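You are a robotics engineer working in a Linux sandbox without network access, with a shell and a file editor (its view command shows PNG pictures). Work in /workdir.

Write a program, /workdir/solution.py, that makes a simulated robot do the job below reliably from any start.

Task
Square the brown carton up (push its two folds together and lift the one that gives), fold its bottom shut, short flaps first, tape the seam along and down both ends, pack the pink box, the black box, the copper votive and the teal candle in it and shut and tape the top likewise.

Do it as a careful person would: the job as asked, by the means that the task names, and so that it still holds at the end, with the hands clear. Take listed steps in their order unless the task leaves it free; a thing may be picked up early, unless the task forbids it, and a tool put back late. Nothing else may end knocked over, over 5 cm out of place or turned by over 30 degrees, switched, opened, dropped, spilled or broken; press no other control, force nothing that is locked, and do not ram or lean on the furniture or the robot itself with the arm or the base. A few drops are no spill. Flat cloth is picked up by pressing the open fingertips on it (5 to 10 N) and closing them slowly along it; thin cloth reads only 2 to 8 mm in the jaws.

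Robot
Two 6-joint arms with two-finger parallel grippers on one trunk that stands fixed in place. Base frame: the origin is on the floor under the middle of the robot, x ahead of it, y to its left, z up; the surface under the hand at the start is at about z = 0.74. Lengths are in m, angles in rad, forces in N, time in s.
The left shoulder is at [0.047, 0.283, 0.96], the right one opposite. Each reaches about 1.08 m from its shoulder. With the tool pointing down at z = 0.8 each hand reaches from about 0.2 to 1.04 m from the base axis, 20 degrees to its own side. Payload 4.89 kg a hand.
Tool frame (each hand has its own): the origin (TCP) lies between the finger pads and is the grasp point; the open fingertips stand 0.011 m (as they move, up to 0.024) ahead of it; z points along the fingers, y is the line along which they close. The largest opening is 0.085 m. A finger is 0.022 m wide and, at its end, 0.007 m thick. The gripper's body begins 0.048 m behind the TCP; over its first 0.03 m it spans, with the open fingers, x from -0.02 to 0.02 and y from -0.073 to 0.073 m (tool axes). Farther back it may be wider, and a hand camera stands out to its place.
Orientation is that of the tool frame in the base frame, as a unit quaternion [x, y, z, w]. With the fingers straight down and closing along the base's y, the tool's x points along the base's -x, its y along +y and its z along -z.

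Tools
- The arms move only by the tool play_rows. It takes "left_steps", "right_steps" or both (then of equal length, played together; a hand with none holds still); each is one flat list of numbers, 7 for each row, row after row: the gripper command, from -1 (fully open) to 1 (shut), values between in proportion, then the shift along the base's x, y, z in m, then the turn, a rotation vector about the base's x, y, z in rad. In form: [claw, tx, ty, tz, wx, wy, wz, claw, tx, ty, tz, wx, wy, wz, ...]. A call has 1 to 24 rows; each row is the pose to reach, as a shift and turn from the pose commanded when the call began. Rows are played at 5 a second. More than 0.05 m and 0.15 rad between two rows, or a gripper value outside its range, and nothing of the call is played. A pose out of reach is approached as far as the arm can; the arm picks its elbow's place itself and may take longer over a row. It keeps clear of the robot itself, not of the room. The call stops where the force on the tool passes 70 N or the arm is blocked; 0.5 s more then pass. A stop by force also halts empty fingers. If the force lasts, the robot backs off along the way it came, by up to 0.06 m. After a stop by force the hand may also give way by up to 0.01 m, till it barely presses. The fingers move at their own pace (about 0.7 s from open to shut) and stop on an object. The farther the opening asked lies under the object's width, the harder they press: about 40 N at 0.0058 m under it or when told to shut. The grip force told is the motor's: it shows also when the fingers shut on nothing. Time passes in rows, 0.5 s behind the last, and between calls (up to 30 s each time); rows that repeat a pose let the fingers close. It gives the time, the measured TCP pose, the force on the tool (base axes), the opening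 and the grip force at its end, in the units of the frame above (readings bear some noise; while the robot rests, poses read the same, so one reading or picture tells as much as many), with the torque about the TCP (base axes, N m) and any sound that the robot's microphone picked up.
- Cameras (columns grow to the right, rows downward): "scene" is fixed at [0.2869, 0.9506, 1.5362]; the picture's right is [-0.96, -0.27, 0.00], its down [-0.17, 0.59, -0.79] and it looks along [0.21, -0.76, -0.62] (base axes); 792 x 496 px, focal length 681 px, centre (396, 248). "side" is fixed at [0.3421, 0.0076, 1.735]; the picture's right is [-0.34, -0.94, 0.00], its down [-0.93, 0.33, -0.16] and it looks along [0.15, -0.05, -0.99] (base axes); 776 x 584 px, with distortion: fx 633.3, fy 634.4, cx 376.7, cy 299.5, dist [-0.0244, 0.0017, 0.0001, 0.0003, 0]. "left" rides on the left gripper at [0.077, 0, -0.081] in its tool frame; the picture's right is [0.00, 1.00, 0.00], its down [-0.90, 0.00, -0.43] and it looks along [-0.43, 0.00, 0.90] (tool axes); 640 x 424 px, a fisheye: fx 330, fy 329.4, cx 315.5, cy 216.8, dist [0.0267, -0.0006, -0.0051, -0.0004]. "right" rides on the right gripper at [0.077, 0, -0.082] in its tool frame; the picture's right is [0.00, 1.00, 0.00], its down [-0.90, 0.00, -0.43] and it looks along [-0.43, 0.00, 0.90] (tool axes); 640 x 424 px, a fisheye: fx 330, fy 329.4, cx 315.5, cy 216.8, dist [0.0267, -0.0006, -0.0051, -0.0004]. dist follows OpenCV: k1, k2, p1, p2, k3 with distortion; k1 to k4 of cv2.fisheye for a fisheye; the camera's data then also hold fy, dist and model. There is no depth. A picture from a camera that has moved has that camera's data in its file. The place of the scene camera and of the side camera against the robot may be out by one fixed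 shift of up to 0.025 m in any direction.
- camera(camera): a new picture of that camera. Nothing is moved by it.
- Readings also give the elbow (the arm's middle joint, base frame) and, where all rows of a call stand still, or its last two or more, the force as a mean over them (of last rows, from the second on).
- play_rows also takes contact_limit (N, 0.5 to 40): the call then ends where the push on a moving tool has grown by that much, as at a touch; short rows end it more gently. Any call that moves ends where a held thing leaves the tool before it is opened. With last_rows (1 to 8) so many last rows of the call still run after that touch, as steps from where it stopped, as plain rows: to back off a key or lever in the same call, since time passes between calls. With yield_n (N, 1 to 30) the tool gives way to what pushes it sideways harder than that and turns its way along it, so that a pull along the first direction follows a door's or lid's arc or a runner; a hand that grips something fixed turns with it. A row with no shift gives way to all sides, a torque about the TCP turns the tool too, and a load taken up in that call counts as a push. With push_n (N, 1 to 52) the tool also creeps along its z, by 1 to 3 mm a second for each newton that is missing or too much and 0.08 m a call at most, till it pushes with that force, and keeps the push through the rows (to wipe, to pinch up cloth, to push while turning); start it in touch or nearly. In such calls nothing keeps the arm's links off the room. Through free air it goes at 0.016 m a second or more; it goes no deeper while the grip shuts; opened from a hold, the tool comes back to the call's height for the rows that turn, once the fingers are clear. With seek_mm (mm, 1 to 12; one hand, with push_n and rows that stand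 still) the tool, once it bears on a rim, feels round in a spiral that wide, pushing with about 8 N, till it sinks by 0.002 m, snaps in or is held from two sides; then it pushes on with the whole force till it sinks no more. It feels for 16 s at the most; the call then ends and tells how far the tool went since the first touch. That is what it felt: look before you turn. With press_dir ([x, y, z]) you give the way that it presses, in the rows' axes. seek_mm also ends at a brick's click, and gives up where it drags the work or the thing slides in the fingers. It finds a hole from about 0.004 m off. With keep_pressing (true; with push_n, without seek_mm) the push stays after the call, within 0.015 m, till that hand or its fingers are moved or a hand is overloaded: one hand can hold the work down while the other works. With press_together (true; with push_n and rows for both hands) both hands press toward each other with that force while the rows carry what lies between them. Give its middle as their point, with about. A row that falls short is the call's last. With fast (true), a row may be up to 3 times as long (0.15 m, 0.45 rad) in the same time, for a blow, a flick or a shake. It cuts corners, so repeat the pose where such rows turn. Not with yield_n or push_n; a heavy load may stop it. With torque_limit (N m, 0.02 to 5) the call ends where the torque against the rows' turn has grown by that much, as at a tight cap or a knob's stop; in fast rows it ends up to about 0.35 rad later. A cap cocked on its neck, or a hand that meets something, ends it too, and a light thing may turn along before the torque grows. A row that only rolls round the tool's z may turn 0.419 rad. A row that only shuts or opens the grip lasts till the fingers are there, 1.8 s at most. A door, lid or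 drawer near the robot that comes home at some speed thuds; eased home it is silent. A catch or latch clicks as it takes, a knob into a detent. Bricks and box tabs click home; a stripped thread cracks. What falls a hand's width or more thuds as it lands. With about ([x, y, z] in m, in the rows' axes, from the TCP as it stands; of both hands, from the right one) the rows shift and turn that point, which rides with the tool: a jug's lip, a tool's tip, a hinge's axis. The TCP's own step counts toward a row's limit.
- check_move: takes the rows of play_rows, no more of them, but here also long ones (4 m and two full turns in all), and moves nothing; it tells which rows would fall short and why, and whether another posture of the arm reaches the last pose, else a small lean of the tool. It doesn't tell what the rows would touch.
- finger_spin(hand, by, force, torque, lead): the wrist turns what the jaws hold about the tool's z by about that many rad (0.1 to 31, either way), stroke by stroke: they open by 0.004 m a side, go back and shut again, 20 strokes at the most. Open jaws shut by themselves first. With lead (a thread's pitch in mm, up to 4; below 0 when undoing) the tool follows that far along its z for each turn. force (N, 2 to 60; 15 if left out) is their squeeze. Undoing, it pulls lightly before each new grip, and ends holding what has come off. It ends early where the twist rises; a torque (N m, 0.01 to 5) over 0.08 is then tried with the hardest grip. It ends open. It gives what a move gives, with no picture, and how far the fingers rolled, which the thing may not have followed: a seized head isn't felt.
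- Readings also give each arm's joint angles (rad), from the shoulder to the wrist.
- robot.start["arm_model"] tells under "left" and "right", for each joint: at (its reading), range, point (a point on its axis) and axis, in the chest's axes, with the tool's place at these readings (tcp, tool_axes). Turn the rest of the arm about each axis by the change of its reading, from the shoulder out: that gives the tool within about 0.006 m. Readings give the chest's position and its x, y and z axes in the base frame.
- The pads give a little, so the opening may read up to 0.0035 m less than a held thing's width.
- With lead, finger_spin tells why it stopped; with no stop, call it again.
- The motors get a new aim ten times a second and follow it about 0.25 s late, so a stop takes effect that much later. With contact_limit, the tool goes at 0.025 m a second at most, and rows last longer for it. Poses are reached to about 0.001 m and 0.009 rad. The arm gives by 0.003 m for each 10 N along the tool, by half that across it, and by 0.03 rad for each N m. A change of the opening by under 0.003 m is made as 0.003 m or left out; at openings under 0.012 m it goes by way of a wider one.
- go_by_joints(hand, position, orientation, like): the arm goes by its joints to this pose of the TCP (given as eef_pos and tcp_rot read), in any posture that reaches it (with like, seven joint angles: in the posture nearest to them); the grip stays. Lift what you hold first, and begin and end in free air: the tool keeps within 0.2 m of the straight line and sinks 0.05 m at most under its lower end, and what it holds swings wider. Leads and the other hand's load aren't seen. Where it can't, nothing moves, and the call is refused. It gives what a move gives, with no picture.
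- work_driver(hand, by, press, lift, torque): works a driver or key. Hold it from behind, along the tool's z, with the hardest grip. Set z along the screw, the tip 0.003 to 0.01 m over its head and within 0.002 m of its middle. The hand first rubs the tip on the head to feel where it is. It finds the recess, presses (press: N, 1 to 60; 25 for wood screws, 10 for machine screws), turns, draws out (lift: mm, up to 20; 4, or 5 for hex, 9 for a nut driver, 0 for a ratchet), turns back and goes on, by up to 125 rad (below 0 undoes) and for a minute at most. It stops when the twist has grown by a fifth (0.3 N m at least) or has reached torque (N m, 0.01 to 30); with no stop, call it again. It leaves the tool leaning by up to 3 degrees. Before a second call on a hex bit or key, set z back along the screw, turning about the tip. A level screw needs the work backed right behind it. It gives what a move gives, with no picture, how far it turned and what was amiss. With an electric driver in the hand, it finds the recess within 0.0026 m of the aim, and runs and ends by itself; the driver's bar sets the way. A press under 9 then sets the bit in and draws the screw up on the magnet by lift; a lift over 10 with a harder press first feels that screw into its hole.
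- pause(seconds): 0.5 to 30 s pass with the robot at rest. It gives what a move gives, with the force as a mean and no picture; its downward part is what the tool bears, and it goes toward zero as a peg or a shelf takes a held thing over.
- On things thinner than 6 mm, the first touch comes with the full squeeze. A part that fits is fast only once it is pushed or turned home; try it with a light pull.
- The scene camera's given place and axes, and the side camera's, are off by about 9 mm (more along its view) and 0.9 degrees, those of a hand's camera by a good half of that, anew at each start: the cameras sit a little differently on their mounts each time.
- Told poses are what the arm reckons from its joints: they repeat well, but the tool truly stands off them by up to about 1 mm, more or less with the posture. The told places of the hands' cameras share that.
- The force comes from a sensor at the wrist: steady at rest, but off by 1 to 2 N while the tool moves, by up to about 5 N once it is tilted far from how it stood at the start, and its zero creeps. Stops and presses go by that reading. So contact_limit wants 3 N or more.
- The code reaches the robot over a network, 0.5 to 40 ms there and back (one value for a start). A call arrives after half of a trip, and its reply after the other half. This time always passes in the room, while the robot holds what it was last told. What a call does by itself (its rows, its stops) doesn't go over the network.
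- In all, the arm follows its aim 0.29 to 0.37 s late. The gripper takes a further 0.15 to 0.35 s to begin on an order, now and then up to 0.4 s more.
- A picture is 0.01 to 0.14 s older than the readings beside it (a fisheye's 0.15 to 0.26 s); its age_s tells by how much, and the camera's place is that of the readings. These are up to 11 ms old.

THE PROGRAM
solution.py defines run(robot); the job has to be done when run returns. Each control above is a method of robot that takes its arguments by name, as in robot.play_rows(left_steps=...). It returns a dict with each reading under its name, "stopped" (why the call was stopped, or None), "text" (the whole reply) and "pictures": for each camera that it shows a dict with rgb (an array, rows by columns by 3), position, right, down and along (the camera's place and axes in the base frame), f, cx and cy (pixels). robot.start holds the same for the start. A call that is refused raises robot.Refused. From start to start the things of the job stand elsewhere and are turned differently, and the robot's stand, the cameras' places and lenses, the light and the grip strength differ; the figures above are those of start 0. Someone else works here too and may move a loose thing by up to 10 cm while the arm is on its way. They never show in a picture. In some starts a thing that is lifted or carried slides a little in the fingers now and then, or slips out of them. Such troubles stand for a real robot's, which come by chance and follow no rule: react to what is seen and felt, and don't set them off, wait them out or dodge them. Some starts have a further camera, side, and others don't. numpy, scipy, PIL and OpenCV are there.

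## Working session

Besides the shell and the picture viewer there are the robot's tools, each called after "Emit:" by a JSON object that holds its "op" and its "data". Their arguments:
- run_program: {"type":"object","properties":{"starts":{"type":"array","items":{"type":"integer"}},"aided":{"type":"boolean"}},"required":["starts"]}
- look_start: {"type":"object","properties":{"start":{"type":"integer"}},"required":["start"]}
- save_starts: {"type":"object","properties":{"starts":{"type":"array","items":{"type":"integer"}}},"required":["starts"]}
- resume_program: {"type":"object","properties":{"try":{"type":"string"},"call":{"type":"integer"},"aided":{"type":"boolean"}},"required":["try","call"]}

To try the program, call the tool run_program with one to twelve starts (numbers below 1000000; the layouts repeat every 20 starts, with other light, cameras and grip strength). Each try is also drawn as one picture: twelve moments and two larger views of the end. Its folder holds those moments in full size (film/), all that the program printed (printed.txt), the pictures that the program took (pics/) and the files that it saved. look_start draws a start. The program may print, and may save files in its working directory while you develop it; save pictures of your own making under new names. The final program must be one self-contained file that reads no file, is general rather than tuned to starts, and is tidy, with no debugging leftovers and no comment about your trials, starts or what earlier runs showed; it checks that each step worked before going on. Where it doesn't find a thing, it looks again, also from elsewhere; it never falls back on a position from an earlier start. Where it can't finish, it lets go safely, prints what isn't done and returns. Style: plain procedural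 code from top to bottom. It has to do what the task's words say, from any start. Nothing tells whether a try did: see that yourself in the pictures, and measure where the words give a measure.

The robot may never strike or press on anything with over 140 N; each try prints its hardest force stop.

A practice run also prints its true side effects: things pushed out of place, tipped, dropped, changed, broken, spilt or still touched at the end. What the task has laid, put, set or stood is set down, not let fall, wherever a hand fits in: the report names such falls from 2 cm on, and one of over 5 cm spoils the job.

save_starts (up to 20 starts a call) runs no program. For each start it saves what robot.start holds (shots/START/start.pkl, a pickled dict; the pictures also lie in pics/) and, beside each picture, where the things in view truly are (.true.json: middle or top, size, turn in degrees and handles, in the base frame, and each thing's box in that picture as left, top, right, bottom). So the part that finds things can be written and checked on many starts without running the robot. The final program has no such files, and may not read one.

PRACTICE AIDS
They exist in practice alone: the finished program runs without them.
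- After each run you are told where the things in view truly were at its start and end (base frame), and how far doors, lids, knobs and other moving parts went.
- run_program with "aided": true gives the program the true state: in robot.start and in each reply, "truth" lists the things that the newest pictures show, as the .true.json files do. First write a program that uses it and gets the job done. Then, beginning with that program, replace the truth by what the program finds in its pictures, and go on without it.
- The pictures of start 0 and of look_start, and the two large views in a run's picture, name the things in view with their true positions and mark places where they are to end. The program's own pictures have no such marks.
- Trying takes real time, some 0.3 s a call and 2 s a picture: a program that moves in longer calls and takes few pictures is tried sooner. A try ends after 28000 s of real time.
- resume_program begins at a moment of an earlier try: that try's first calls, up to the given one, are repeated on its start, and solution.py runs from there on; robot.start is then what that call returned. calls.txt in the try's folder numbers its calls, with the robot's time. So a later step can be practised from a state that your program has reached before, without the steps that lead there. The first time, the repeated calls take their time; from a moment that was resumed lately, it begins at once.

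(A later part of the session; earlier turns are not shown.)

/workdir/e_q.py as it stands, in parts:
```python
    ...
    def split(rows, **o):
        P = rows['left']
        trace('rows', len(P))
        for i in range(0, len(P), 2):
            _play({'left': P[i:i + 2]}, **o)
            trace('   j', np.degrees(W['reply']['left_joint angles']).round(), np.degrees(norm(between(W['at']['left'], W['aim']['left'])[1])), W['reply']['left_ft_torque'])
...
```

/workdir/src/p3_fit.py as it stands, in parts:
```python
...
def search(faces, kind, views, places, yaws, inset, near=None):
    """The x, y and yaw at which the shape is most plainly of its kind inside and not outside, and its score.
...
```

```bash
cd /workdir && for r in 640 641 645 648; do echo == $r; grep -n -B8 -A2 "held thing left" runs/079_start$r/log.txt | cut -c1-230 | grep -v " pic " | head -40; done 2>&1 | head -150
```

```text
== 640
57-  68.8    . l[500, 550, 1220] F[0.0, 0.2, 0.2] o85 r[539, -284, 959] F[-0.2, -0.2, 0.7] o62 
59-  68.8 teal candle lying [  0.539  -0.222 314.908] 0.751 0.983 8.972 12.0
60-  68.8 teal candle [ 0.535 -0.246 -2.782] 0.567 0.443
61-  75.0    . l[500, 550, 1220] F[0.2, 0.0, 0.3] o85 r[538, -224, 859] F[0.1, 0.1, 0.3] o62 
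62-  76.1    . l[500, 550, 1220] F[-0.1, 0.1, 0.2] o85 r[539, -222, 823] F[0.1, -0.1, 0.3] o62 
63-  78.9    . l[500, 550, 1220] F[0.3, 0.1, 0.0] o85 r[539, -222, 768] F[0.3, -0.2, 0.4] o62 
64-  81.0    . l[500, 550, 1220] F[-0.2, 0.1, 0.1] o85 r[539, -222, 768] F[0.1, 0.0, 0.3] o47g19 
65:  82.6    . l[500, 550, 1220] F[0.1, 0.1, 0.1] o85 r[539, -222, 886] F[0.0, -0.3, 0.4] o44 stopped in row 7 (right hand): the held thing left the tool; the commanded pose is now the measured one
66-  84.5    . l[500, 550, 1220] F[-0.1, 0.3, -0.1] o85 r[539, -222, 886] F[-0.1, 0.2, 0.2] o62 
67-  85.3    . l[500, 550, 1220] F[0.0, 0.2, -0.2] o85 r[540, -223, 888] F[0.2, 0.1, 0.3] o62 
--
231- 316.6 copper votive [ 0.394 -0.184  1.927] 0.776 0.872
232- 316.6 teal candle [ 0.555 -0.167 -2.112] 0.471 0.729
233- 316.6 doubted []
234- 319.0    . l[545, 282, 763] F[0.2, 0.7, 0.1] o50 r[546, -124, 768] F[-0.2, -0.4, 1.2] o50 
235- 320.9    . l[545, 276, 763] F[-0.5, 24.4, 0.8] o50 r[547, -118, 768] F[-0.7, -24.2, 2.3] o50 
236- 322.7    . l[545, 272, 763] F[-0.1, 26.6, 2.2] o50 r[547, -118, 801] F[0.5, -23.8, 4.7] o50 
237- 327.8    . l[545, 127, 766] F[0.0, 11.0, -1.1] o50 r[548, -93, 921] F[-1.3, -3.7, 26.4] o52g8 
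238- 330.5    . l[546, 244, 914] F[-0.3, -0.1, -0.6] o50 r[548, -91, 921] F[-0.5, 1.9, 25.0] o52g7 
239: 332.4    . l[546, 244, 914] F[-0.3, 0.0, -0.5] o50 r[546, -27, 903] F[-0.1, -0.8, 1.6] o51 stopped in row 7 (right hand): the held thing left the tool; the commanded pose is now the measured one
240- 335.6    . l[546, 244, 914] F[-0.6, -0.1, -0.1] o50 r[545, 21, 878] F[-3.6, -3.5, 15.5] o50g4 
241- 338.6    . l[546, 244, 914] F[-0.6, 0.1, -0.4] o50 r[545, 21, 878] F[-3.2, -3.2, 15.2] o50g4 
== 641
208- 282.3    . l[500, 550, 1220] F[-0.3, 0.0, 0.2] o85 r[805, -108, 959] F[-0.6, 0.1, 0.2] o64 
210- 282.3 copper votive lying [  0.791  -0.053 285.044] 0.784 0.802 12.0 0.611
211- 282.3 copper votive [ 0.78  -0.072 -3.609] 0.501 0.569
212- 284.9    . l[500, 550, 1220] F[-0.4, -0.1, 0.1] o85 r[791, -52, 859] F[-0.2, 0.0, -0.1] o64 
213- 285.9    . l[500, 550, 1220] F[-0.5, 0.0, 0.0] o85 r[790, -53, 824] F[0.0, -0.1, 0.7] o64 
214- 288.6    . l[500, 550, 1220] F[-0.6, -0.2, 0.0] o85 r[791, -53, 769] F[-0.3, -0.2, 0.5] o64 
215- 290.4    . l[500, 550, 1220] F[-0.5, -0.4, 0.0] o85 r[791, -53, 769] F[-0.1, -0.3, 0.6] o50g20 
216: 292.7    . l[500, 550, 1220] F[-0.7, 0.1, 0.0] o85 r[790, -54, 890] F[-0.1, 0.1, 0.0] o47 heard: thud | stopped in row 7 (right hand): the held thing left the tool; the commanded pose is now the measured one
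217- 294.4    . l[500, 550, 1220] F[-1.0, -0.2, 0.1] o85 r[790, -54, 890] F[0.0, 0.3, -0.3] o64 
218- 295.2    . l[500, 550, 1220] F[-0.7, -0.2, 0.0] o85 r[791, -53, 888] F[0.0, 0.0, 0.2] o64 
== 645
113- 124.2    . l[500, 550, 1220] F[-0.4, -0.2, -0.5] o85 r[603, -241, 959] F[-0.8, -0.3, 0.4] o64 
115- 124.2 copper votive lying [  0.558  -0.184 224.354] 0.717 0.764 11.975 0.075
116- 124.2 copper votive [ 0.574 -0.194  6.892] 0.514 0.408
117- 128.3    . l[500, 550, 1220] F[-0.5, 0.1, -0.3] o85 r[559, -181, 860] F[0.0, -0.8, 0.6] o64 
118- 129.3    . l[500, 550, 1220] F[-0.6, -0.9, 0.3] o85 r[558, -183, 824] F[-0.6, -0.4, 0.9] o64 
119- 132.2    . l[500, 550, 1220] F[-0.6, -0.4, 0.3] o85 r[558, -183, 769] F[-0.5, -0.5, 0.7] o64 
120- 134.1    . l[500, 550, 1220] F[-0.4, -0.8, 0.6] o85 r[558, -183, 769] F[-0.6, -0.6, 0.8] o50g21 
121: 135.4    . l[500, 550, 1220] F[-0.2, -0.4, -0.2] o85 r[558, -183, 847] F[0.0, -0.4, -0.2] o47 stopped in row 5 (right hand): the held thing left the tool; the commanded pose is now the measured one
122- 137.3    . l[500, 550, 1220] F[-0.7, -0.2, 0.0] o85 r[558, -183, 847] F[-0.3, -0.4, 0.4] o64 
123- 138.3    . l[500, 550, 1220] F[-0.2, -0.3, -0.1] o85 r[558, -183, 889] F[0.2, -0.4, 0.1] o64 
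--
223- 292.4    . l[500, 550, 1220] F[-0.6, -0.1, -0.7] o85 r[571, -234, 959] F[-0.2, -0.2, 0.2] o64 
225- 292.4 copper votive lying [  0.519  -0.135 149.246] 0.609 0.907 0.014 11.994
226- 292.4 copper votive [ 0.539 -0.164  3.96 ] 0.531 0.388
227- 296.4    . l[500, 550, 1220] F[-0.6, -0.4, -0.3] o85 r[515, -132, 859] F[0.1, 0.0, 0.7] o64 
228- 297.4    . l[500, 550, 1220] F[-0.8, -0.3, -0.6] o85 r[512, -132, 823] F[0.1, -0.2, 1.7] o64 
229- 300.3    . l[500, 550, 1220] F[-0.6, -0.3, -0.7] o85 r[512, -132, 769] F[-0.7, 0.2, 1.4] o64 
230- 302.4    . l[500, 550, 1220] F[-0.7, -0.3, -0.7] o85 r[512, -132, 769] F[-0.3, -0.2, 1.8] o50g16 
231: 304.1    . l[500, 550, 1220] F[-0.9, -0.3, -0.9] o85 r[512, -132, 887] F[-0.2, 0.2, 0.4] o47 stopped in row 7 (right hand): the held thing left the tool; the commanded pose is now the measured one
232- 305.7    . l[500, 550, 1220] F[-0.9, -0.5, -0.7] o85 r[512, -132, 887] F[-0.3, 0.5, 0.2] o64 
233- 306.6    . l[500, 550, 1220] F[-0.8, -0.4, -0.8] o85 r[512, -131, 889] F[0.1, 0.3, 0.6] o64 
--
305- 379.0 copper votive [ 0.554 -0.075 -0.932] 0.338 0.338
306- 379.0 teal candle [  0.439  -0.103 -11.501] 0.561 0.455
307- 379.0 doubted []
308- 381.2    . l[440, 358, 763] F[-0.3, 0.2, -0.2] o50 r[548, -34, 769] F[0.5, -0.5, 0.6] o50 
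309- 383.1    . l[442, 351, 763] F[-6.3, 22.8, 0.5] o50 r[546, -29, 769] F[6.2, -23.3, 2.0] o50 
310- 384.9    . l[443, 347, 763] F[-8.0, 26.8, 1.8] o50 r[546, -28, 802] F[6.4, -24.8, 3.6] o50 
311- 390.0    . l[481, 207, 765] F[-0.6, 8.9, -2.8] o50 r[541, -5, 921] F[0.3, -4.7, 24.0] o52g6 
312- 392.8    . l[450, 321, 915] F[1.5, 0.3, -1.7] o50 r[540, -3, 921] F[-1.2, 1.2, 23.7] o52g6 
313: 396.0    . l[451, 321, 914] F[1.2, 0.2, -1.7] o50 r[511, 99, 882] F[0.3, -0.8, 1.6] o50 stopped in row 12 (right hand): the held thing left the tool; the commanded pose is now the measured one
314- 400.6    . l[450, 321, 915] F[1.4, 0.2, -1.8] o50 r[510, 104, 878] F[1.0, -6.1, 14.8] o51g3 
315- 402.9    . l[451, 321, 915] F[1.6, 0.0, -2.2] o50 r[533, 19, 932] F[0.4, 0.1, 0.1] o50 
--
456- 627.2    . l[745, 187, 1021] F[10.7, 3.1, -5.0] o22g43 r[520, 5, 944] F[-3.3, -1.9, 17.9] o0 heard: rip
457- 627.2 near, top, beyond, far -0.118 0.006 0.135 0.124
458- 629.2    . l[724, 177, 1036] F[10.1, 2.8, -6.2] o22g43 r[520, 5, 944] F[-2.8, -2.1, 17.6] o0 
459- 630.9    . l[714, 173, 1046] F[10.2, 3.3, -8.5] o22g43 r[520, 5, 944] F[-3.5, -2.7, 18.2] o0 heard: snap
460- 632.2    . l[712, 171, 1046] F[3.3, 0.3, -6.1] o22g43 r[520, 5, 944] F[-3.0, -2.0, 17.9] o0 
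461- 634.6    . l[753, 189, 1131] F[3.2, -0.4, -6.5] o22g42 r[520, 5, 944] F[-2.7, -2.0, 17.8] o0 
== 648
261- 337.5 copper votive [ 0.386 -0.126 -1.765] 0.52 0.431
262- 337.5 teal candle [ 0.627 -0.08   1.715] 0.583 0.803
263- 337.5 doubted []
264- 339.9    . l[436, 311, 763] F[-0.7, -0.2, 0.1] o50 r[488, -91, 769] F[0.2, -0.5, -0.3] o50 
265- 341.8    . l[438, 305, 764] F[-4.2, 26.7, 2.2] o50 r[487, -86, 769] F[2.9, -25.8, 3.0] o50 
266- 343.7    . l[438, 301, 763] F[-3.5, 29.2, 2.5] o50 r[488, -85, 801] F[3.1, -26.2, 3.3] o50 
267- 348.8    . l[456, 157, 765] F[-0.2, 9.1, -3.1] o51 r[485, -61, 921] F[-0.8, -4.0, 23.8] o53g8 
268- 350.7    . l[441, 274, 915] F[-1.0, -0.7, -1.8] o50 r[485, -59, 920] F[-0.8, 1.4, 23.8] o53g7 
269: 354.0    . l[441, 274, 915] F[-0.8, -0.5, -1.7] o50 r[470, 48, 879] F[0.3, 0.2, 1.1] o50 stopped in row 12 (right hand): the held thing left the tool; the commanded pose is now the measured one
270- 358.7    . l[441, 273, 915] F[-0.6, -0.6, -1.7] o50 r[471, 50, 878] F[-0.4, -5.8, 15.3] o52g4 
271: 359.9    . l[441, 274, 915] F[-0.7, -0.8, -1.8] o50 r[474, 20, 898] F[0.2, 0.0, 0.7] o50 stopped in row 4 (right hand): the held thing left the tool; the commanded pose is now the measured one
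272- 361.7    . l[441, 273, 915] F[-0.8, -0.9, -1.5] o50 r[481, -37, 933] F[0.2, 0.1, -0.8] o50 
273- 362.8    . l[440, 283, 985] F[-0.7, -0.4, -1.6] o50 r[482, -47, 1002] F[-0.1, 0.4, -0.9] o50 
--
348- 463.2 copper votive lying [  0.358  -0.185 268.261] 0.554 0.786 4.087 0.23
349- 463.2 copper votive [ 0.348 -0.207  1.012] 0.302 0.398
350- 468.0    . l[500, 550, 1221] F[-0.3, -0.4, -0.1] o30 r[368, -214, 884] F[0.4, -0.7, -0.6] o64 
351- 471.7    . l[500, 550, 1221] F[-0.4, -0.4, 0.2] o30 r[360, -193, 859] F[0.2, -1.8, 0.1] o64 
352- 472.8    . l[500, 550, 1221] F[-0.4, -0.6, -0.4] o30 r[359, -193, 824] F[0.1, -0.8, 0.6] o64 
353- 475.7    . l[500, 550, 1221] F[-0.4, -0.3, -0.2] o30 r[359, -193, 768] F[0.2, -1.2, 0.2] o64 
354- 482.0    . l[500, 550, 1221] F[-0.5, -0.6, -0.3] o30 r[359, -193, 769] F[-0.1, -1.1, 0.5] o50g6 
355- 483.6    . l[500, 550, 1221] F[-0.8, -0.2, -0.2] o30 r[359, -193, 769] F[0.1, -1.3, 0.5] o50g19 
356: 485.5    . l[500, 550, 1221] F[-0.7, -0.7, 0.0] o30 r[358, -193, 888] F[0.0, -0.7, -0.4] o44 stopped in row 7 (right hand): the held thing left the tool; the commanded pose is now the measured one
357- 487.6    . l[500, 550, 1221] F[-0.2, -0.5, -0.1] o30 r[358, -193, 888] F[0.2, -0.8, -0.6] o64 
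358- 488.5    . l[500, 550, 1221] F[-0.3, -0.5, 0.0] o30 r[358, -193, 888] F[0.1, -0.8, -0.6] o64 
```

```bash
cd /workdir && cat > cnt.py <<'E'
import re,glob,sys
for d in sorted(glob.glob('runs/07[89]_*')):
    L=[l for l in open(d+'/log.txt') if ' . l[' in l]
    out=[]
    for i in range(3,len(L)-1):
        def R(l):
            m=re.search(r'r\[([^]]*)\] F\[([^]]*)\] o(\d+)(?:g(\d+))?',l); return list(map(float,m[1].split(','))),int(m[3]),int(m[4] or 0)
        p,o,g=R(L[i]); p1,o1,g1=R(L[i+1])
        if g>8 and 40<o<56 and p[2]<800 and p1[2]-p[2]>30 and abs(p1[0]-p[0])<4:
            slip='left the tool' in L[i+1] or 'left the tool' in L[i+2] or 'left the tool' in L[i+3]
            out.append('z%d/g%d%s'%(p[2]-740,g,'!!' if slip else ''))
    print(d[5:],' '.join(out))
E
python3 cnt.py; grep -h "^GOODS" -A3 src/*.py
```

```text
078_start620 z57/g17 z39/g20 z28/g17 z57/g20 z40/g21 z28/g18
078_start626 z38/g18
078_start631 z39/g10 z31/g10 z39/g10 z31/g10 z39/g17 z29/g18 z57/g17 z40/g18 z28/g18 z28/g18
078_start634 z31/g14
079_start640 z40/g19 z28/g19!! z28/g19 z38/g20 z29/g20 z29/g19 z28/g19
079_start641 z41/g20 z28/g20 z39/g20 z28/g17 z28/g20 z29/g20!!
079_start642 z41/g20 z28/g21 z39/g20
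079_start643 z41/g16 z28/g17 z39/g17 z29/g17
079_start645 z41/g16 z39/g17 z29/g21!! z29/g21 z28/g17 z29/g16!! z56/g17 z42/g11
079_start647 z41/g18 z38/g18 z28/g18 z29/g18 z29/g18
079_start648 z41/g20 z28/g20 z39/g20 z29/g20 z28/g20 z29/g19 z29/g19!! z55/g20
079_start653 z41/g21 z27/g21 z39/g21 z28/g20 z27/g20
GOODS = {'pink box': ('pink', 0.09, 0.048, 0.046), 'black box': ('black', 0.08, 0.045, 0.034),
         'copper votive': ('copper', 0, 0.05, 0.062), 'teal candle': ('teal', 0, 0.048, 0.066)}

# The middle of the gun's roll of tape, in the gun's frame, and its radius.
```

```bash
cd /workdir && cat src/p1_arm.py; cat t_ly2.py; cat dev.py | head -60
```

```text
# ---------------------------------------------------------------- the arms and the room they need

UPPER_ARM, FOREARM, WRIST_OFFSET, WRIST_LINK, HAND_LENGTH = 0.425, 0.392, 0.134, 0.1, 0.242


def skeleton(hand, q):
    """The tool poses, and balls round the arm's links, for joint angles q[..., 6]."""
    side, base = SIDE[hand], W['base'][hand]
    pan, shoulder, elbow, wrist, swivel, roll = np.moveaxis(q, -1, 0)[..., None]
    out = np.cos(pan) * X - side * np.sin(pan) * Y
    inward = -np.sin(pan) * X - side * np.cos(pan) * Y
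    upper, fore, back = (np.sin(a) * out + np.cos(a) * Z for a in (shoulder, shoulder + elbow, shoulder + elbow - wrist))
    link = side * np.cross(back, inward)
    z = np.cos(swivel) * inward - np.sin(swivel) * back
    x = side * np.sin(roll) * np.cross(z, link) - np.cos(roll) * link
    p_elbow = base + UPPER_ARM * upper
    p_wrist = p_elbow + FOREARM * fore
    p_link = p_wrist + WRIST_OFFSET * inward
    p_hand = p_link + WRIST_LINK * link
    T = np.zeros(q.shape[:-1] + (4, 4))
    T[..., :3, :], T[..., 3, 3] = np.stack([x, np.cross(z, x), z, p_hand + HAND_LENGTH * z], -1), 1
    balls = [base + 0.138 * inward + k * UPPER_ARM * upper for k in np.linspace(0, 1, 7)]
    balls += [p_elbow + 0.07 * inward, p_elbow + 0.01 * inward]
    balls += [p_elbow + 0.007 * inward + k * FOREARM * fore for k in np.linspace(1 / 7, 1, 7)]
    balls += [p_wrist - 0.02 * inward, p_wrist + 0.06 * inward, p_link - 0.02 * link, p_link + 0.04 * link]
    balls += [p_hand + k * z for k in (-0.02, 0.03, 0.08)]
    return T, np.stack(balls, -2)


ARM_RADII = vec([0.088, 0.08, 0.08, 0.085, 0.09, 0.095, 0.104, 0.062, 0.06] + [0.044] * 7 + [0.046] * 4 + [0.046, 0.043, 0.043])


def solve_joints(hand, T):
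    """Joint angles for tool poses T[..., 4, 4], with the elbow up; nan where the arm is too short."""
    side = SIDE[hand]
    x, z = T[..., :3, 0], T[..., :3, 2]
    d = T[..., :3, 3] - HAND_LENGTH * z - W['base'][hand]
    with np.errstate(invalid='ignore'):
        radius = np.sqrt(d[..., 0] ** 2 + d[..., 1] ** 2 - WRIST_OFFSET ** 2)
        pan = -side * np.arctan2(d[..., 1], d[..., 0]) - np.arctan2(WRIST_OFFSET, radius)
        out = np.cos(pan)[..., None] * X - side * np.sin(pan)[..., None] * Y
        inward = -np.sin(pan)[..., None] * X - side * np.cos(pan)[..., None] * Y
        swivel = np.arccos(np.sum(z * inward, -1))
        pitch = np.arctan2(-np.sum(z * out, -1), -z[..., 2])
        link = np.cos(pitch)[..., None] * out - np.sin(pitch)[..., None] * Z
        a, b = radius - WRIST_LINK * np.cos(pitch), d[..., 2] + WRIST_LINK * np.sin(pitch)
        elbow = np.arccos((a * a + b * b - UPPER_ARM ** 2 - FOREARM ** 2) / (2 * UPPER_ARM * FOREARM))
    shoulder = np.arctan2(a, b) - np.arctan2(FOREARM * np.sin(elbow), UPPER_ARM + FOREARM * np.cos(elbow))
    roll = np.arctan2(side * np.sum(x * np.cross(z, link), -1), -np.sum(x * link, -1))
    return np.stack([pan, shoulder, elbow, shoulder + elbow - pitch, swivel, roll], -1)


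def hand_balls(gap):
    """Balls (x, y, z, radius) round the gripper and its camera, in the tool frame."""
    end, half = tip_ahead(gap), gap / 2
    finger = [(x, half + 0.0035, end - 0.004, 0.005) for x in (-0.007, 0.007)]
    finger += [(x, half + 0.007, end - 0.018, 0.009) for x in (-0.004, 0.004)]
    joint, knuckle = vec(0, half + 0.019, end - 0.059, 0.014), vec(0, 0.049 + min(gap / 7, 0.008), -0.07 - 0.28 * gap, 0.014)
    finger += [(0, half + 0.007, end - 0.036, 0.013), (0, half / 2 + 0.012, -0.055, 0.02), joint, (joint + knuckle) / 2, knuckle]
    body = [(0, 0, -0.085, 0.034), (0, 0, -0.12, 0.04), (-0.032, 0, -0.105, 0.027), (0.075, 0, -0.097, 0.027),
            (0.045, 0, -0.108, 0.024)]
    return vec(body + finger + [(x, -y, z, r) for x, y, z, r in finger])


def block(T, size):
    """An obstacle, as the six planes of a box that stands on the origin of frame T."""
    normals = np.r_[T[:3, :3].T, -T[:3, :3].T]
    reach = vec(size[0] / 2, size[1] / 2, size[2], size[0] / 2, size[1] / 2, 0)
    return np.c_[normals, -normals @ T[:3, 3] - reach]


def ball_gap(balls, obstacles):
    """How far balls[..., n, 4] stay from the nearest obstacle."""
    gap = np.full(balls.shape[:-2], np.inf)
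    for planes in obstacles:
        outside = (balls[..., :3] @ planes[:, :3].T + planes[:, 3]).max(-1)
        gap = np.minimum(gap, (outside - balls[..., 3]).min(-1))
    return gap


def pair_gap(a, b):
    squares = (np.sum(a[..., :3] ** 2, -1)[..., :, None] + np.sum(b[..., :3] ** 2, -1)[..., None, :]
               - 2 * a[..., :3] @ np.swapaxes(b[..., :3], -1, -2))
    return (np.sqrt(np.abs(squares)) - a[..., :, None, 3] - b[..., None, :, 3]).min((-1, -2))


def carried(T, balls):
    """Balls that ride with the poses T[..., 4, 4]."""
    centres = balls[:, :3] @ np.swapaxes(T[..., :3, :3], -1, -2) + T[..., None, :3, 3]
    return np.concatenate([centres, np.broadcast_to(balls[:, 3:], centres.shape[:-1] + (1,))], -1)


def arm_balls(hand, q, gap, load=None):
    T, centres = skeleton(hand, q)
    arm = np.concatenate([centres, np.broadcast_to(ARM_RADII[:, None], centres.shape[:-1] + (1,))], -1)
    return np.concatenate([arm, carried(T, hand_balls(gap) if load is None else np.r_[hand_balls(gap), load])], -2)


def arm_room(hand, q, balls, obstacles):
    """The least room that an arm has to obstacles, to itself, to its joints' limits and to a wrist right over the shoulder."""
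    low, high = W['limits'][hand]
    bend = q[..., 1] + q[..., 2]
    radius = UPPER_ARM * np.sin(q[..., 1]) + FOREARM * np.sin(bend) + WRIST_LINK * np.cos(bend - q[..., 3])
    slack = np.minimum(np.minimum(q - low, high - q).min(-1) * 0.3, radius - 0.1)
    own = np.minimum(pair_gap(balls[..., :5, :], balls[..., 18:, :]), pair_gap(balls[..., 9:17, :], balls[..., 23:, :]) + 0.015)
    table = (balls[..., 2] - balls[..., 3]).min(-1) - TABLE + 0.025
    return np.nan_to_num(np.min([slack, own, table, ball_gap(balls, obstacles)], 0), nan=-1)


def room(q, obstacles, gaps, loads=None, only=None):
    """The least room that the arms (or only one of them) have at joint angles q[hand][..., 6]."""
    balls = {hand: arm_balls(hand, q[hand], gaps[hand], (loads or {}).get(hand)) for hand in q}
    least = [arm_room(hand, q[hand], balls[hand], obstacles) for hand in q if only in (None, hand)]
    if len(q) == 2:
        least.append(np.nan_to_num(pair_gap(balls['left'], balls['right']), nan=-1))
    return np.min(np.broadcast_arrays(*least), 0)


def obstacles(*but):
    return [planes for name, planes in W['blocks'].items() if name not in but]


def joint_route(start, goal, blocks, gaps, moving):
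    """Corner points (12 angles each) of a short way between two postures that keeps clear of everything."""
    only = None if moving.all() else HANDS[int(moving[6])]

    def judge(corners):
        share = np.linspace(0, 1, 15)[:, None]
        q = (corners[:, :-1, None] * (1 - share) + corners[:, 1:, None] * share).reshape(len(corners), -1, 12)
        free = room({'left': q[..., :6], 'right': q[..., 6:]}, blocks, gaps, W['load'], only)
        near = np.minimum(free[:, :1] + 0.05 * np.abs(q - start).max(-1), free[:, -1:] + 0.05 * np.abs(q - goal).max(-1))
        lack = np.maximum(np.minimum(0.03, near - 0.003) - free, 0).max(1)
        return norm(np.diff(corners, axis=1), axis=-1).sum(-1) + norm(corners - straight, axis=-1).sum(-1) / 4 + 150 * lack, lack

    best = straight = np.linspace(start, goal, 4)
    cost, lack = (value[0] for value in judge(best[None]))
    dice = np.random.default_rng(0)
    spread = moving * np.tile([0.3, 0.25, 0.25, 0.35, 0.35, 0.4], 2)
    for attempt in range(18 if lack > 0.002 else 0):
        if attempt > 4 and lack < 0.006:
            break
        corners = best + dice.uniform(0, 1, (60, 4, 1)) ** 2 * (straight - best) * (attempt % 2)
        if attempt % 4 == 0 and lack > 0.002:
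            share = np.repeat(np.sort(dice.choice([0, 0.3, 0.7, 1], (60, 2, 2)), 1), 6, 2)
            corners[:, 1:3] = start + share * (goal - start)
            corners[:, 1:3, [1, 7]] -= moving[[1, 7]] * dice.uniform(0, 0.4, (60, 1, 2))
        corners[:, 1:3] += dice.normal(size=(60, 2, 12)) * spread * dice.uniform(0, 1, (60, 1, 1)) ** (2 + 2 * (attempt % 2))
        costs, lacks = judge(corners)
        if costs.min() < cost:
            best, cost, lack = corners[costs.argmin()], costs.min(), lacks[costs.argmin()]
    if lack > 0.024:
        raise Stuck('no free way for the arms')
    return best


def travel(left=None, right=None, but=(), **openings):
    """Take the hands through free air to these poses, round whatever stands in the way."""
    goals = {hand: T for hand, T in zip(HANDS, (left, right)) if T is not None}
    gaps = {hand: max(opening(hand), openings.get(hand + '_gap', 0)) for hand in HANDS}
    W['grip'].update({key[:-4]: value for key, value in openings.items()})
    for _ in range(3):
        start = np.concatenate([solve_joints(hand, W['aim'][hand]) for hand in HANDS])
        goal = np.concatenate([solve_joints(hand, goals.get(hand, W['aim'][hand])) for hand in HANDS])
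        if np.isnan(goal + start).any():
            raise Stuck('a pose is out of reach')
        moving = np.abs(goal - start).reshape(2, 6).max(1) > 0.01
        corners = joint_route(start, goal, obstacles(*but), gaps, np.repeat(moving, 6)) if moving.any() else [start, goal]
        fine = np.concatenate([np.linspace(a, b, 80) for a, b in zip(corners, corners[1:])])
        poses = {hand: skeleton(hand, fine[:, 6 * i:6 * i + 6])[0] for i, hand in enumerate(HANDS) if hand in goals}
        effort = [np.abs(np.diff(fine, axis=0)).max(1) / 0.16]
        for T in poses.values():
            effort.append(norm(np.diff(T[:, :3, 3], axis=0), axis=1) / 0.042)
            effort.append(norm(np.diff(T[:, :3, :3], axis=0), axis=(1, 2)) / np.sqrt(2) / 0.125)
        spent = np.r_[0, np.cumsum(np.max(effort, 0))]
        picks = np.searchsorted(spent, np.linspace(0, spent[-1], int(spent[-1]) + 2)[1:-1])
        stop = move(**{hand: [*T[picks], goals[hand]] for hand, T in poses.items()}, step=0.049, hold=2)
        if not stop:
            note(W['reply'], goals)
            return
        if 'held thing left' in stop:
            break
    must(stop, 'on the way')


def start_up(robot):
    """Note how the robot is built and how it stands."""
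    W.update(robot=robot, heard=[], lost=np.eye(4))
    W.update({key: {} for key in ('at', 'aim', 'grip', 'load', 'base', 'limits', 'mount', 'askew', 'things')})
    note(robot.start, HANDS)
    for hand in HANDS:
        model = robot.start['arm_model'][hand]
        W['grip'][hand] = opening(hand)
        W['base'][hand] = vec(robot.start['chest position']) + model['point'][0]
        W['mount'][hand] = inv(W['at'][hand]) @ camera_pose(robot.start['pictures'][hand])
        W['askew'][hand] = np.eye(4)
        W['limits'][hand] = np.delete(model['range'], 2, 0).T
        W['limits'][hand][:, 4] = np.radians([12, 168])
        W['limits'][hand][0, 1:3] = np.radians([-55, 15])
        W['limits'][hand][1, 2] = np.radians(160.5)
    W['blocks'] = {'bench': block(up(0.7), (0.35, 1.3, 0.1)), 'mast': block(shift(-0.08, 0, 0.7), (0.01, 0.01, 1.2)),
                   'head': block(shift(-0.02, 0, 1.49), (0.16, 0.18, 0.17))}


exec(open('/workdir/dev.py').read())
L=[]
def trace(*a): L.append(a)
if os.path.exists('ov.py'): exec(open('ov.py').read())
V,T='copper votive','teal candle'
S=[('078_start626',V,255,[(45,),(46,47),(48,49),(50,51)]),('078_start620',V,255,[(72,),(73,74),(75,76),(77,),(78,79),(80,81)])]
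import re
for d in ('078_start620','078_start631'):
    last=[]; h=None
    for l in open('runs/'+d+'/log.txt'):
        m=re.search(r'pic (\d+) right',l)
        if m: last.append(int(m[1]))
        m=re.search(r'EXP lay (\w+ \w+) .*\[(.*)\]',l)
        if m: n=m[1]; z=list(map(float,m[2].split())); h=np.degrees(np.arctan2(z[1],z[0]))
        if h is not None and n+' lying [' in l and not (d.endswith('620') and n==V):
            S.append((d,n,h,[tuple(last[-2:])]))
        if ' grasp ' in l or 'doubted' in l or 'lying [' in l: last=[]
ims=[]
for d,n,h,ks in S:
    for k in ks:
        vs=run_views(d,k); t=[v['truth'][n]['centre'] for v in vs if n in v['truth']]
        L.clear(); t0=time.time(); m,g=find_lying(n,vs,W['things'][n]); b=L[-1] if L else None; dt=time.time()-t0
        L.clear(); find_good(n,vs,W['things'][n]); a=max(L,key=lambda x:x[2]+x[3])
        print(d,k,n[:4],'up %.2f %.2f'%a[2:4], b and 'lying %.2f %.2f err %s %.0f ends %.1f %.1f'%(*b[3:5],((b[2][:2]-t[0][:2])*1000).round() if t else '?',wrap(b[2][2]-h),*b[5:7]),'ACC' if g is not None else '','%.1fs'%dt,flush=True)
        if b and 'P' in sys.argv:
            v=vs[-1]; G=flat_pose(*b[2])@on_side(n); ims.append(crop(draw(v,[apply(G,disc(0,0,.025,z)) for z in (0,GOODS[n][3])]),project(v,apply(G,[(0,0,.03)]))[0],90))
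if ims: show(ims,cols=6,w=300)
import pickle,glob,time,json,os,sys
exec(''.join(open(f).read() for f in sorted(glob.glob('/workdir/src/p[0-9]*.py'))))
from lay import lay
class R: pass
def boot(s):
    W.clear(); r=R(); r.start=pickle.load(open(f'/workdir/shots/{s%20}/start.pkl','rb')); start_up(r)
    W['mount']={h:inv(W['at'][h])@camera_pose(r.start['pictures'][h]) for h in HANDS}
    W['askew']={h:np.eye(4) for h in HANDS}
    return r
def survey_views(s):
    if s>9: V=run_views('023_start%d'%s,range(8)); W['things']={}; W['askew']={h:np.eye(4) for h in HANDS}; W['blocks']={k:W['blocks'][k] for k in ('bench','mast','head') if k in W['blocks']}; return V,lay(s)
    boot(s); d=sorted(glob.glob(f'/workdir/runs/02[23]_start{s}'))[-1]; out=pickle.load(open(d+'/views.pkl','rb'))
    fs=[f for f in sorted(glob.glob(d+'/pics/*.png')) if '/000_' not in f]; V=[]; T=lay(s%20)
    for p,f in zip(out,fs):
        p['rgb']=cv2.imread(f)[:,:,::-1].copy(); W['at']=p['at']; V.append(make_view(p['hand'],p))
        W['mount'][p['hand']]=inv(p['at'][p['hand']])@camera_pose(p)
        t=p['truth']; T.update({x['name']:x for x in (t['things'] if isinstance(t,dict) else t)})
    return V,T
def show(ims,f='/workdir/v/a.png',cols=4,w=480):
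    ims=[cv2.resize(np.ascontiguousarray(i),(w,int(w*ims[0].shape[0]/ims[0].shape[1])),interpolation=cv2.INTER_AREA if w<=i.shape[1] else cv2.INTER_CUBIC) for i in ims]
    ims=[i if i.ndim==3 else cv2.cvtColor(i,cv2.COLOR_GRAY2RGB) for i in ims]
    ims+=[ims[0]*0]*(-len(ims)%cols)
    cv2.imwrite(f,np.vstack([np.hstack(ims[i:i+cols]) for i in range(0,len(ims),cols)])[:,:,::-1])
def u8(c,k=140): return np.clip(np.nan_to_num(c*k,nan=0),0,255).astype(np.uint8)
np.set_printoptions(suppress=True,precision=4,linewidth=200)
def draw(v,faces,im=None,col=(0,255,0)):
    im=u8(v['colours']) if im is None else im
    for f in faces:
        b=np.linspace(f,np.roll(f,-1,0),8,axis=1).reshape(-1,3); cv2.polylines(im,[np.round(project(v,b)*16).astype(np.int32)],True,col,1,cv2.LINE_AA,4)
    return im
def crop(im,uv,r): return cv2.getRectSubPix(im,(2*r,2*r),tuple(map(float,np.clip(uv,0,[639,423]))))
ar=np.arange
def truth_world(s):
    boot(s)
    for n,T in pickle.load(open('/workdir/v/world%d.pkl'%s,'rb')).items(): place_thing(n,T)
    W['gun home']=W['things']['gun']
def xy(T): return '(%.3f %.3f %.0f)'%(T[0,3],T[1,3],heading(T))

def trace(*a): print('   ',*[np.round(x,3) if isinstance(x,(float,np.ndarray,np.floating)) else x for x in a])
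def run_views(d,idx=None):
    d=sorted(glob.glob('/workdir/runs/'+d))[-1]; boot(int(d.split('start')[-1])); out=pickle.load(open(d+'/views.pkl','rb'))
    fs=[f for f in sorted(glob.glob(d+'/pics/*.png')) if '/000_' not in f][-len(out):]; V=[]
    for i,(p,f) in enumerate(zip(out,fs)):
        if (idx is not None and i not in idx) or p['hand']=='scene': continue
        p['rgb']=cv2.imread(f)[:,:,::-1].copy(); W['at']=p['at']; W['reply']=p['reply']; v=make_view(p['hand'],p); v['truth']=p['truth']; V.append(v)
        W['mount'][p['hand']]=inv(p['at'][p['hand']])@camera_pose(p); W['askew']=p['askew']; W['things']=p['things']; W['blocks']=p['blocks']
    return V
def state(d,k):
    d=sorted(glob.glob('/workdir/runs/'+d))[-1]; W.update(pickle.load(open(d+'/state.pkl','rb'))[k])

def why(frame,legs,blocks):
    for k,(poses,gaps,loads) in enumerate(legs):
        q={h:solve_joints(h,frame@T) for h,T in poses.items()}; b={h:arm_balls(h,q[h],gaps[h],loads.get(h)) for h in q}; d={}
        for h in q:
            lo,hi=W['limits'][h]; sl=np.minimum(q[h]-lo,hi-q[h]).min(0)*.3
            d[h[0]+'j%d'%np.nan_to_num(sl,nan=-1).argmin()]=np.nan_to_num(sl,nan=-1).min()
            d[h[0]+'own']=np.minimum(pair_gap(b[h][...,:5,:],b[h][...,18:,:]),pair_gap(b[h][...,9:17,:],b[h][...,23:,:])+.015).min()
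            d[h[0]+'table']=(b[h][...,2]-b[h][...,3]).min()-TABLE+.025
            for n in blocks: d[h[0]+':'+n[:7]]=ball_gap(b[h],[W['blocks'][n]]).min()
        if len(q)==2: d['pair']=pair_gap(b['left'],b['right']).min()
```

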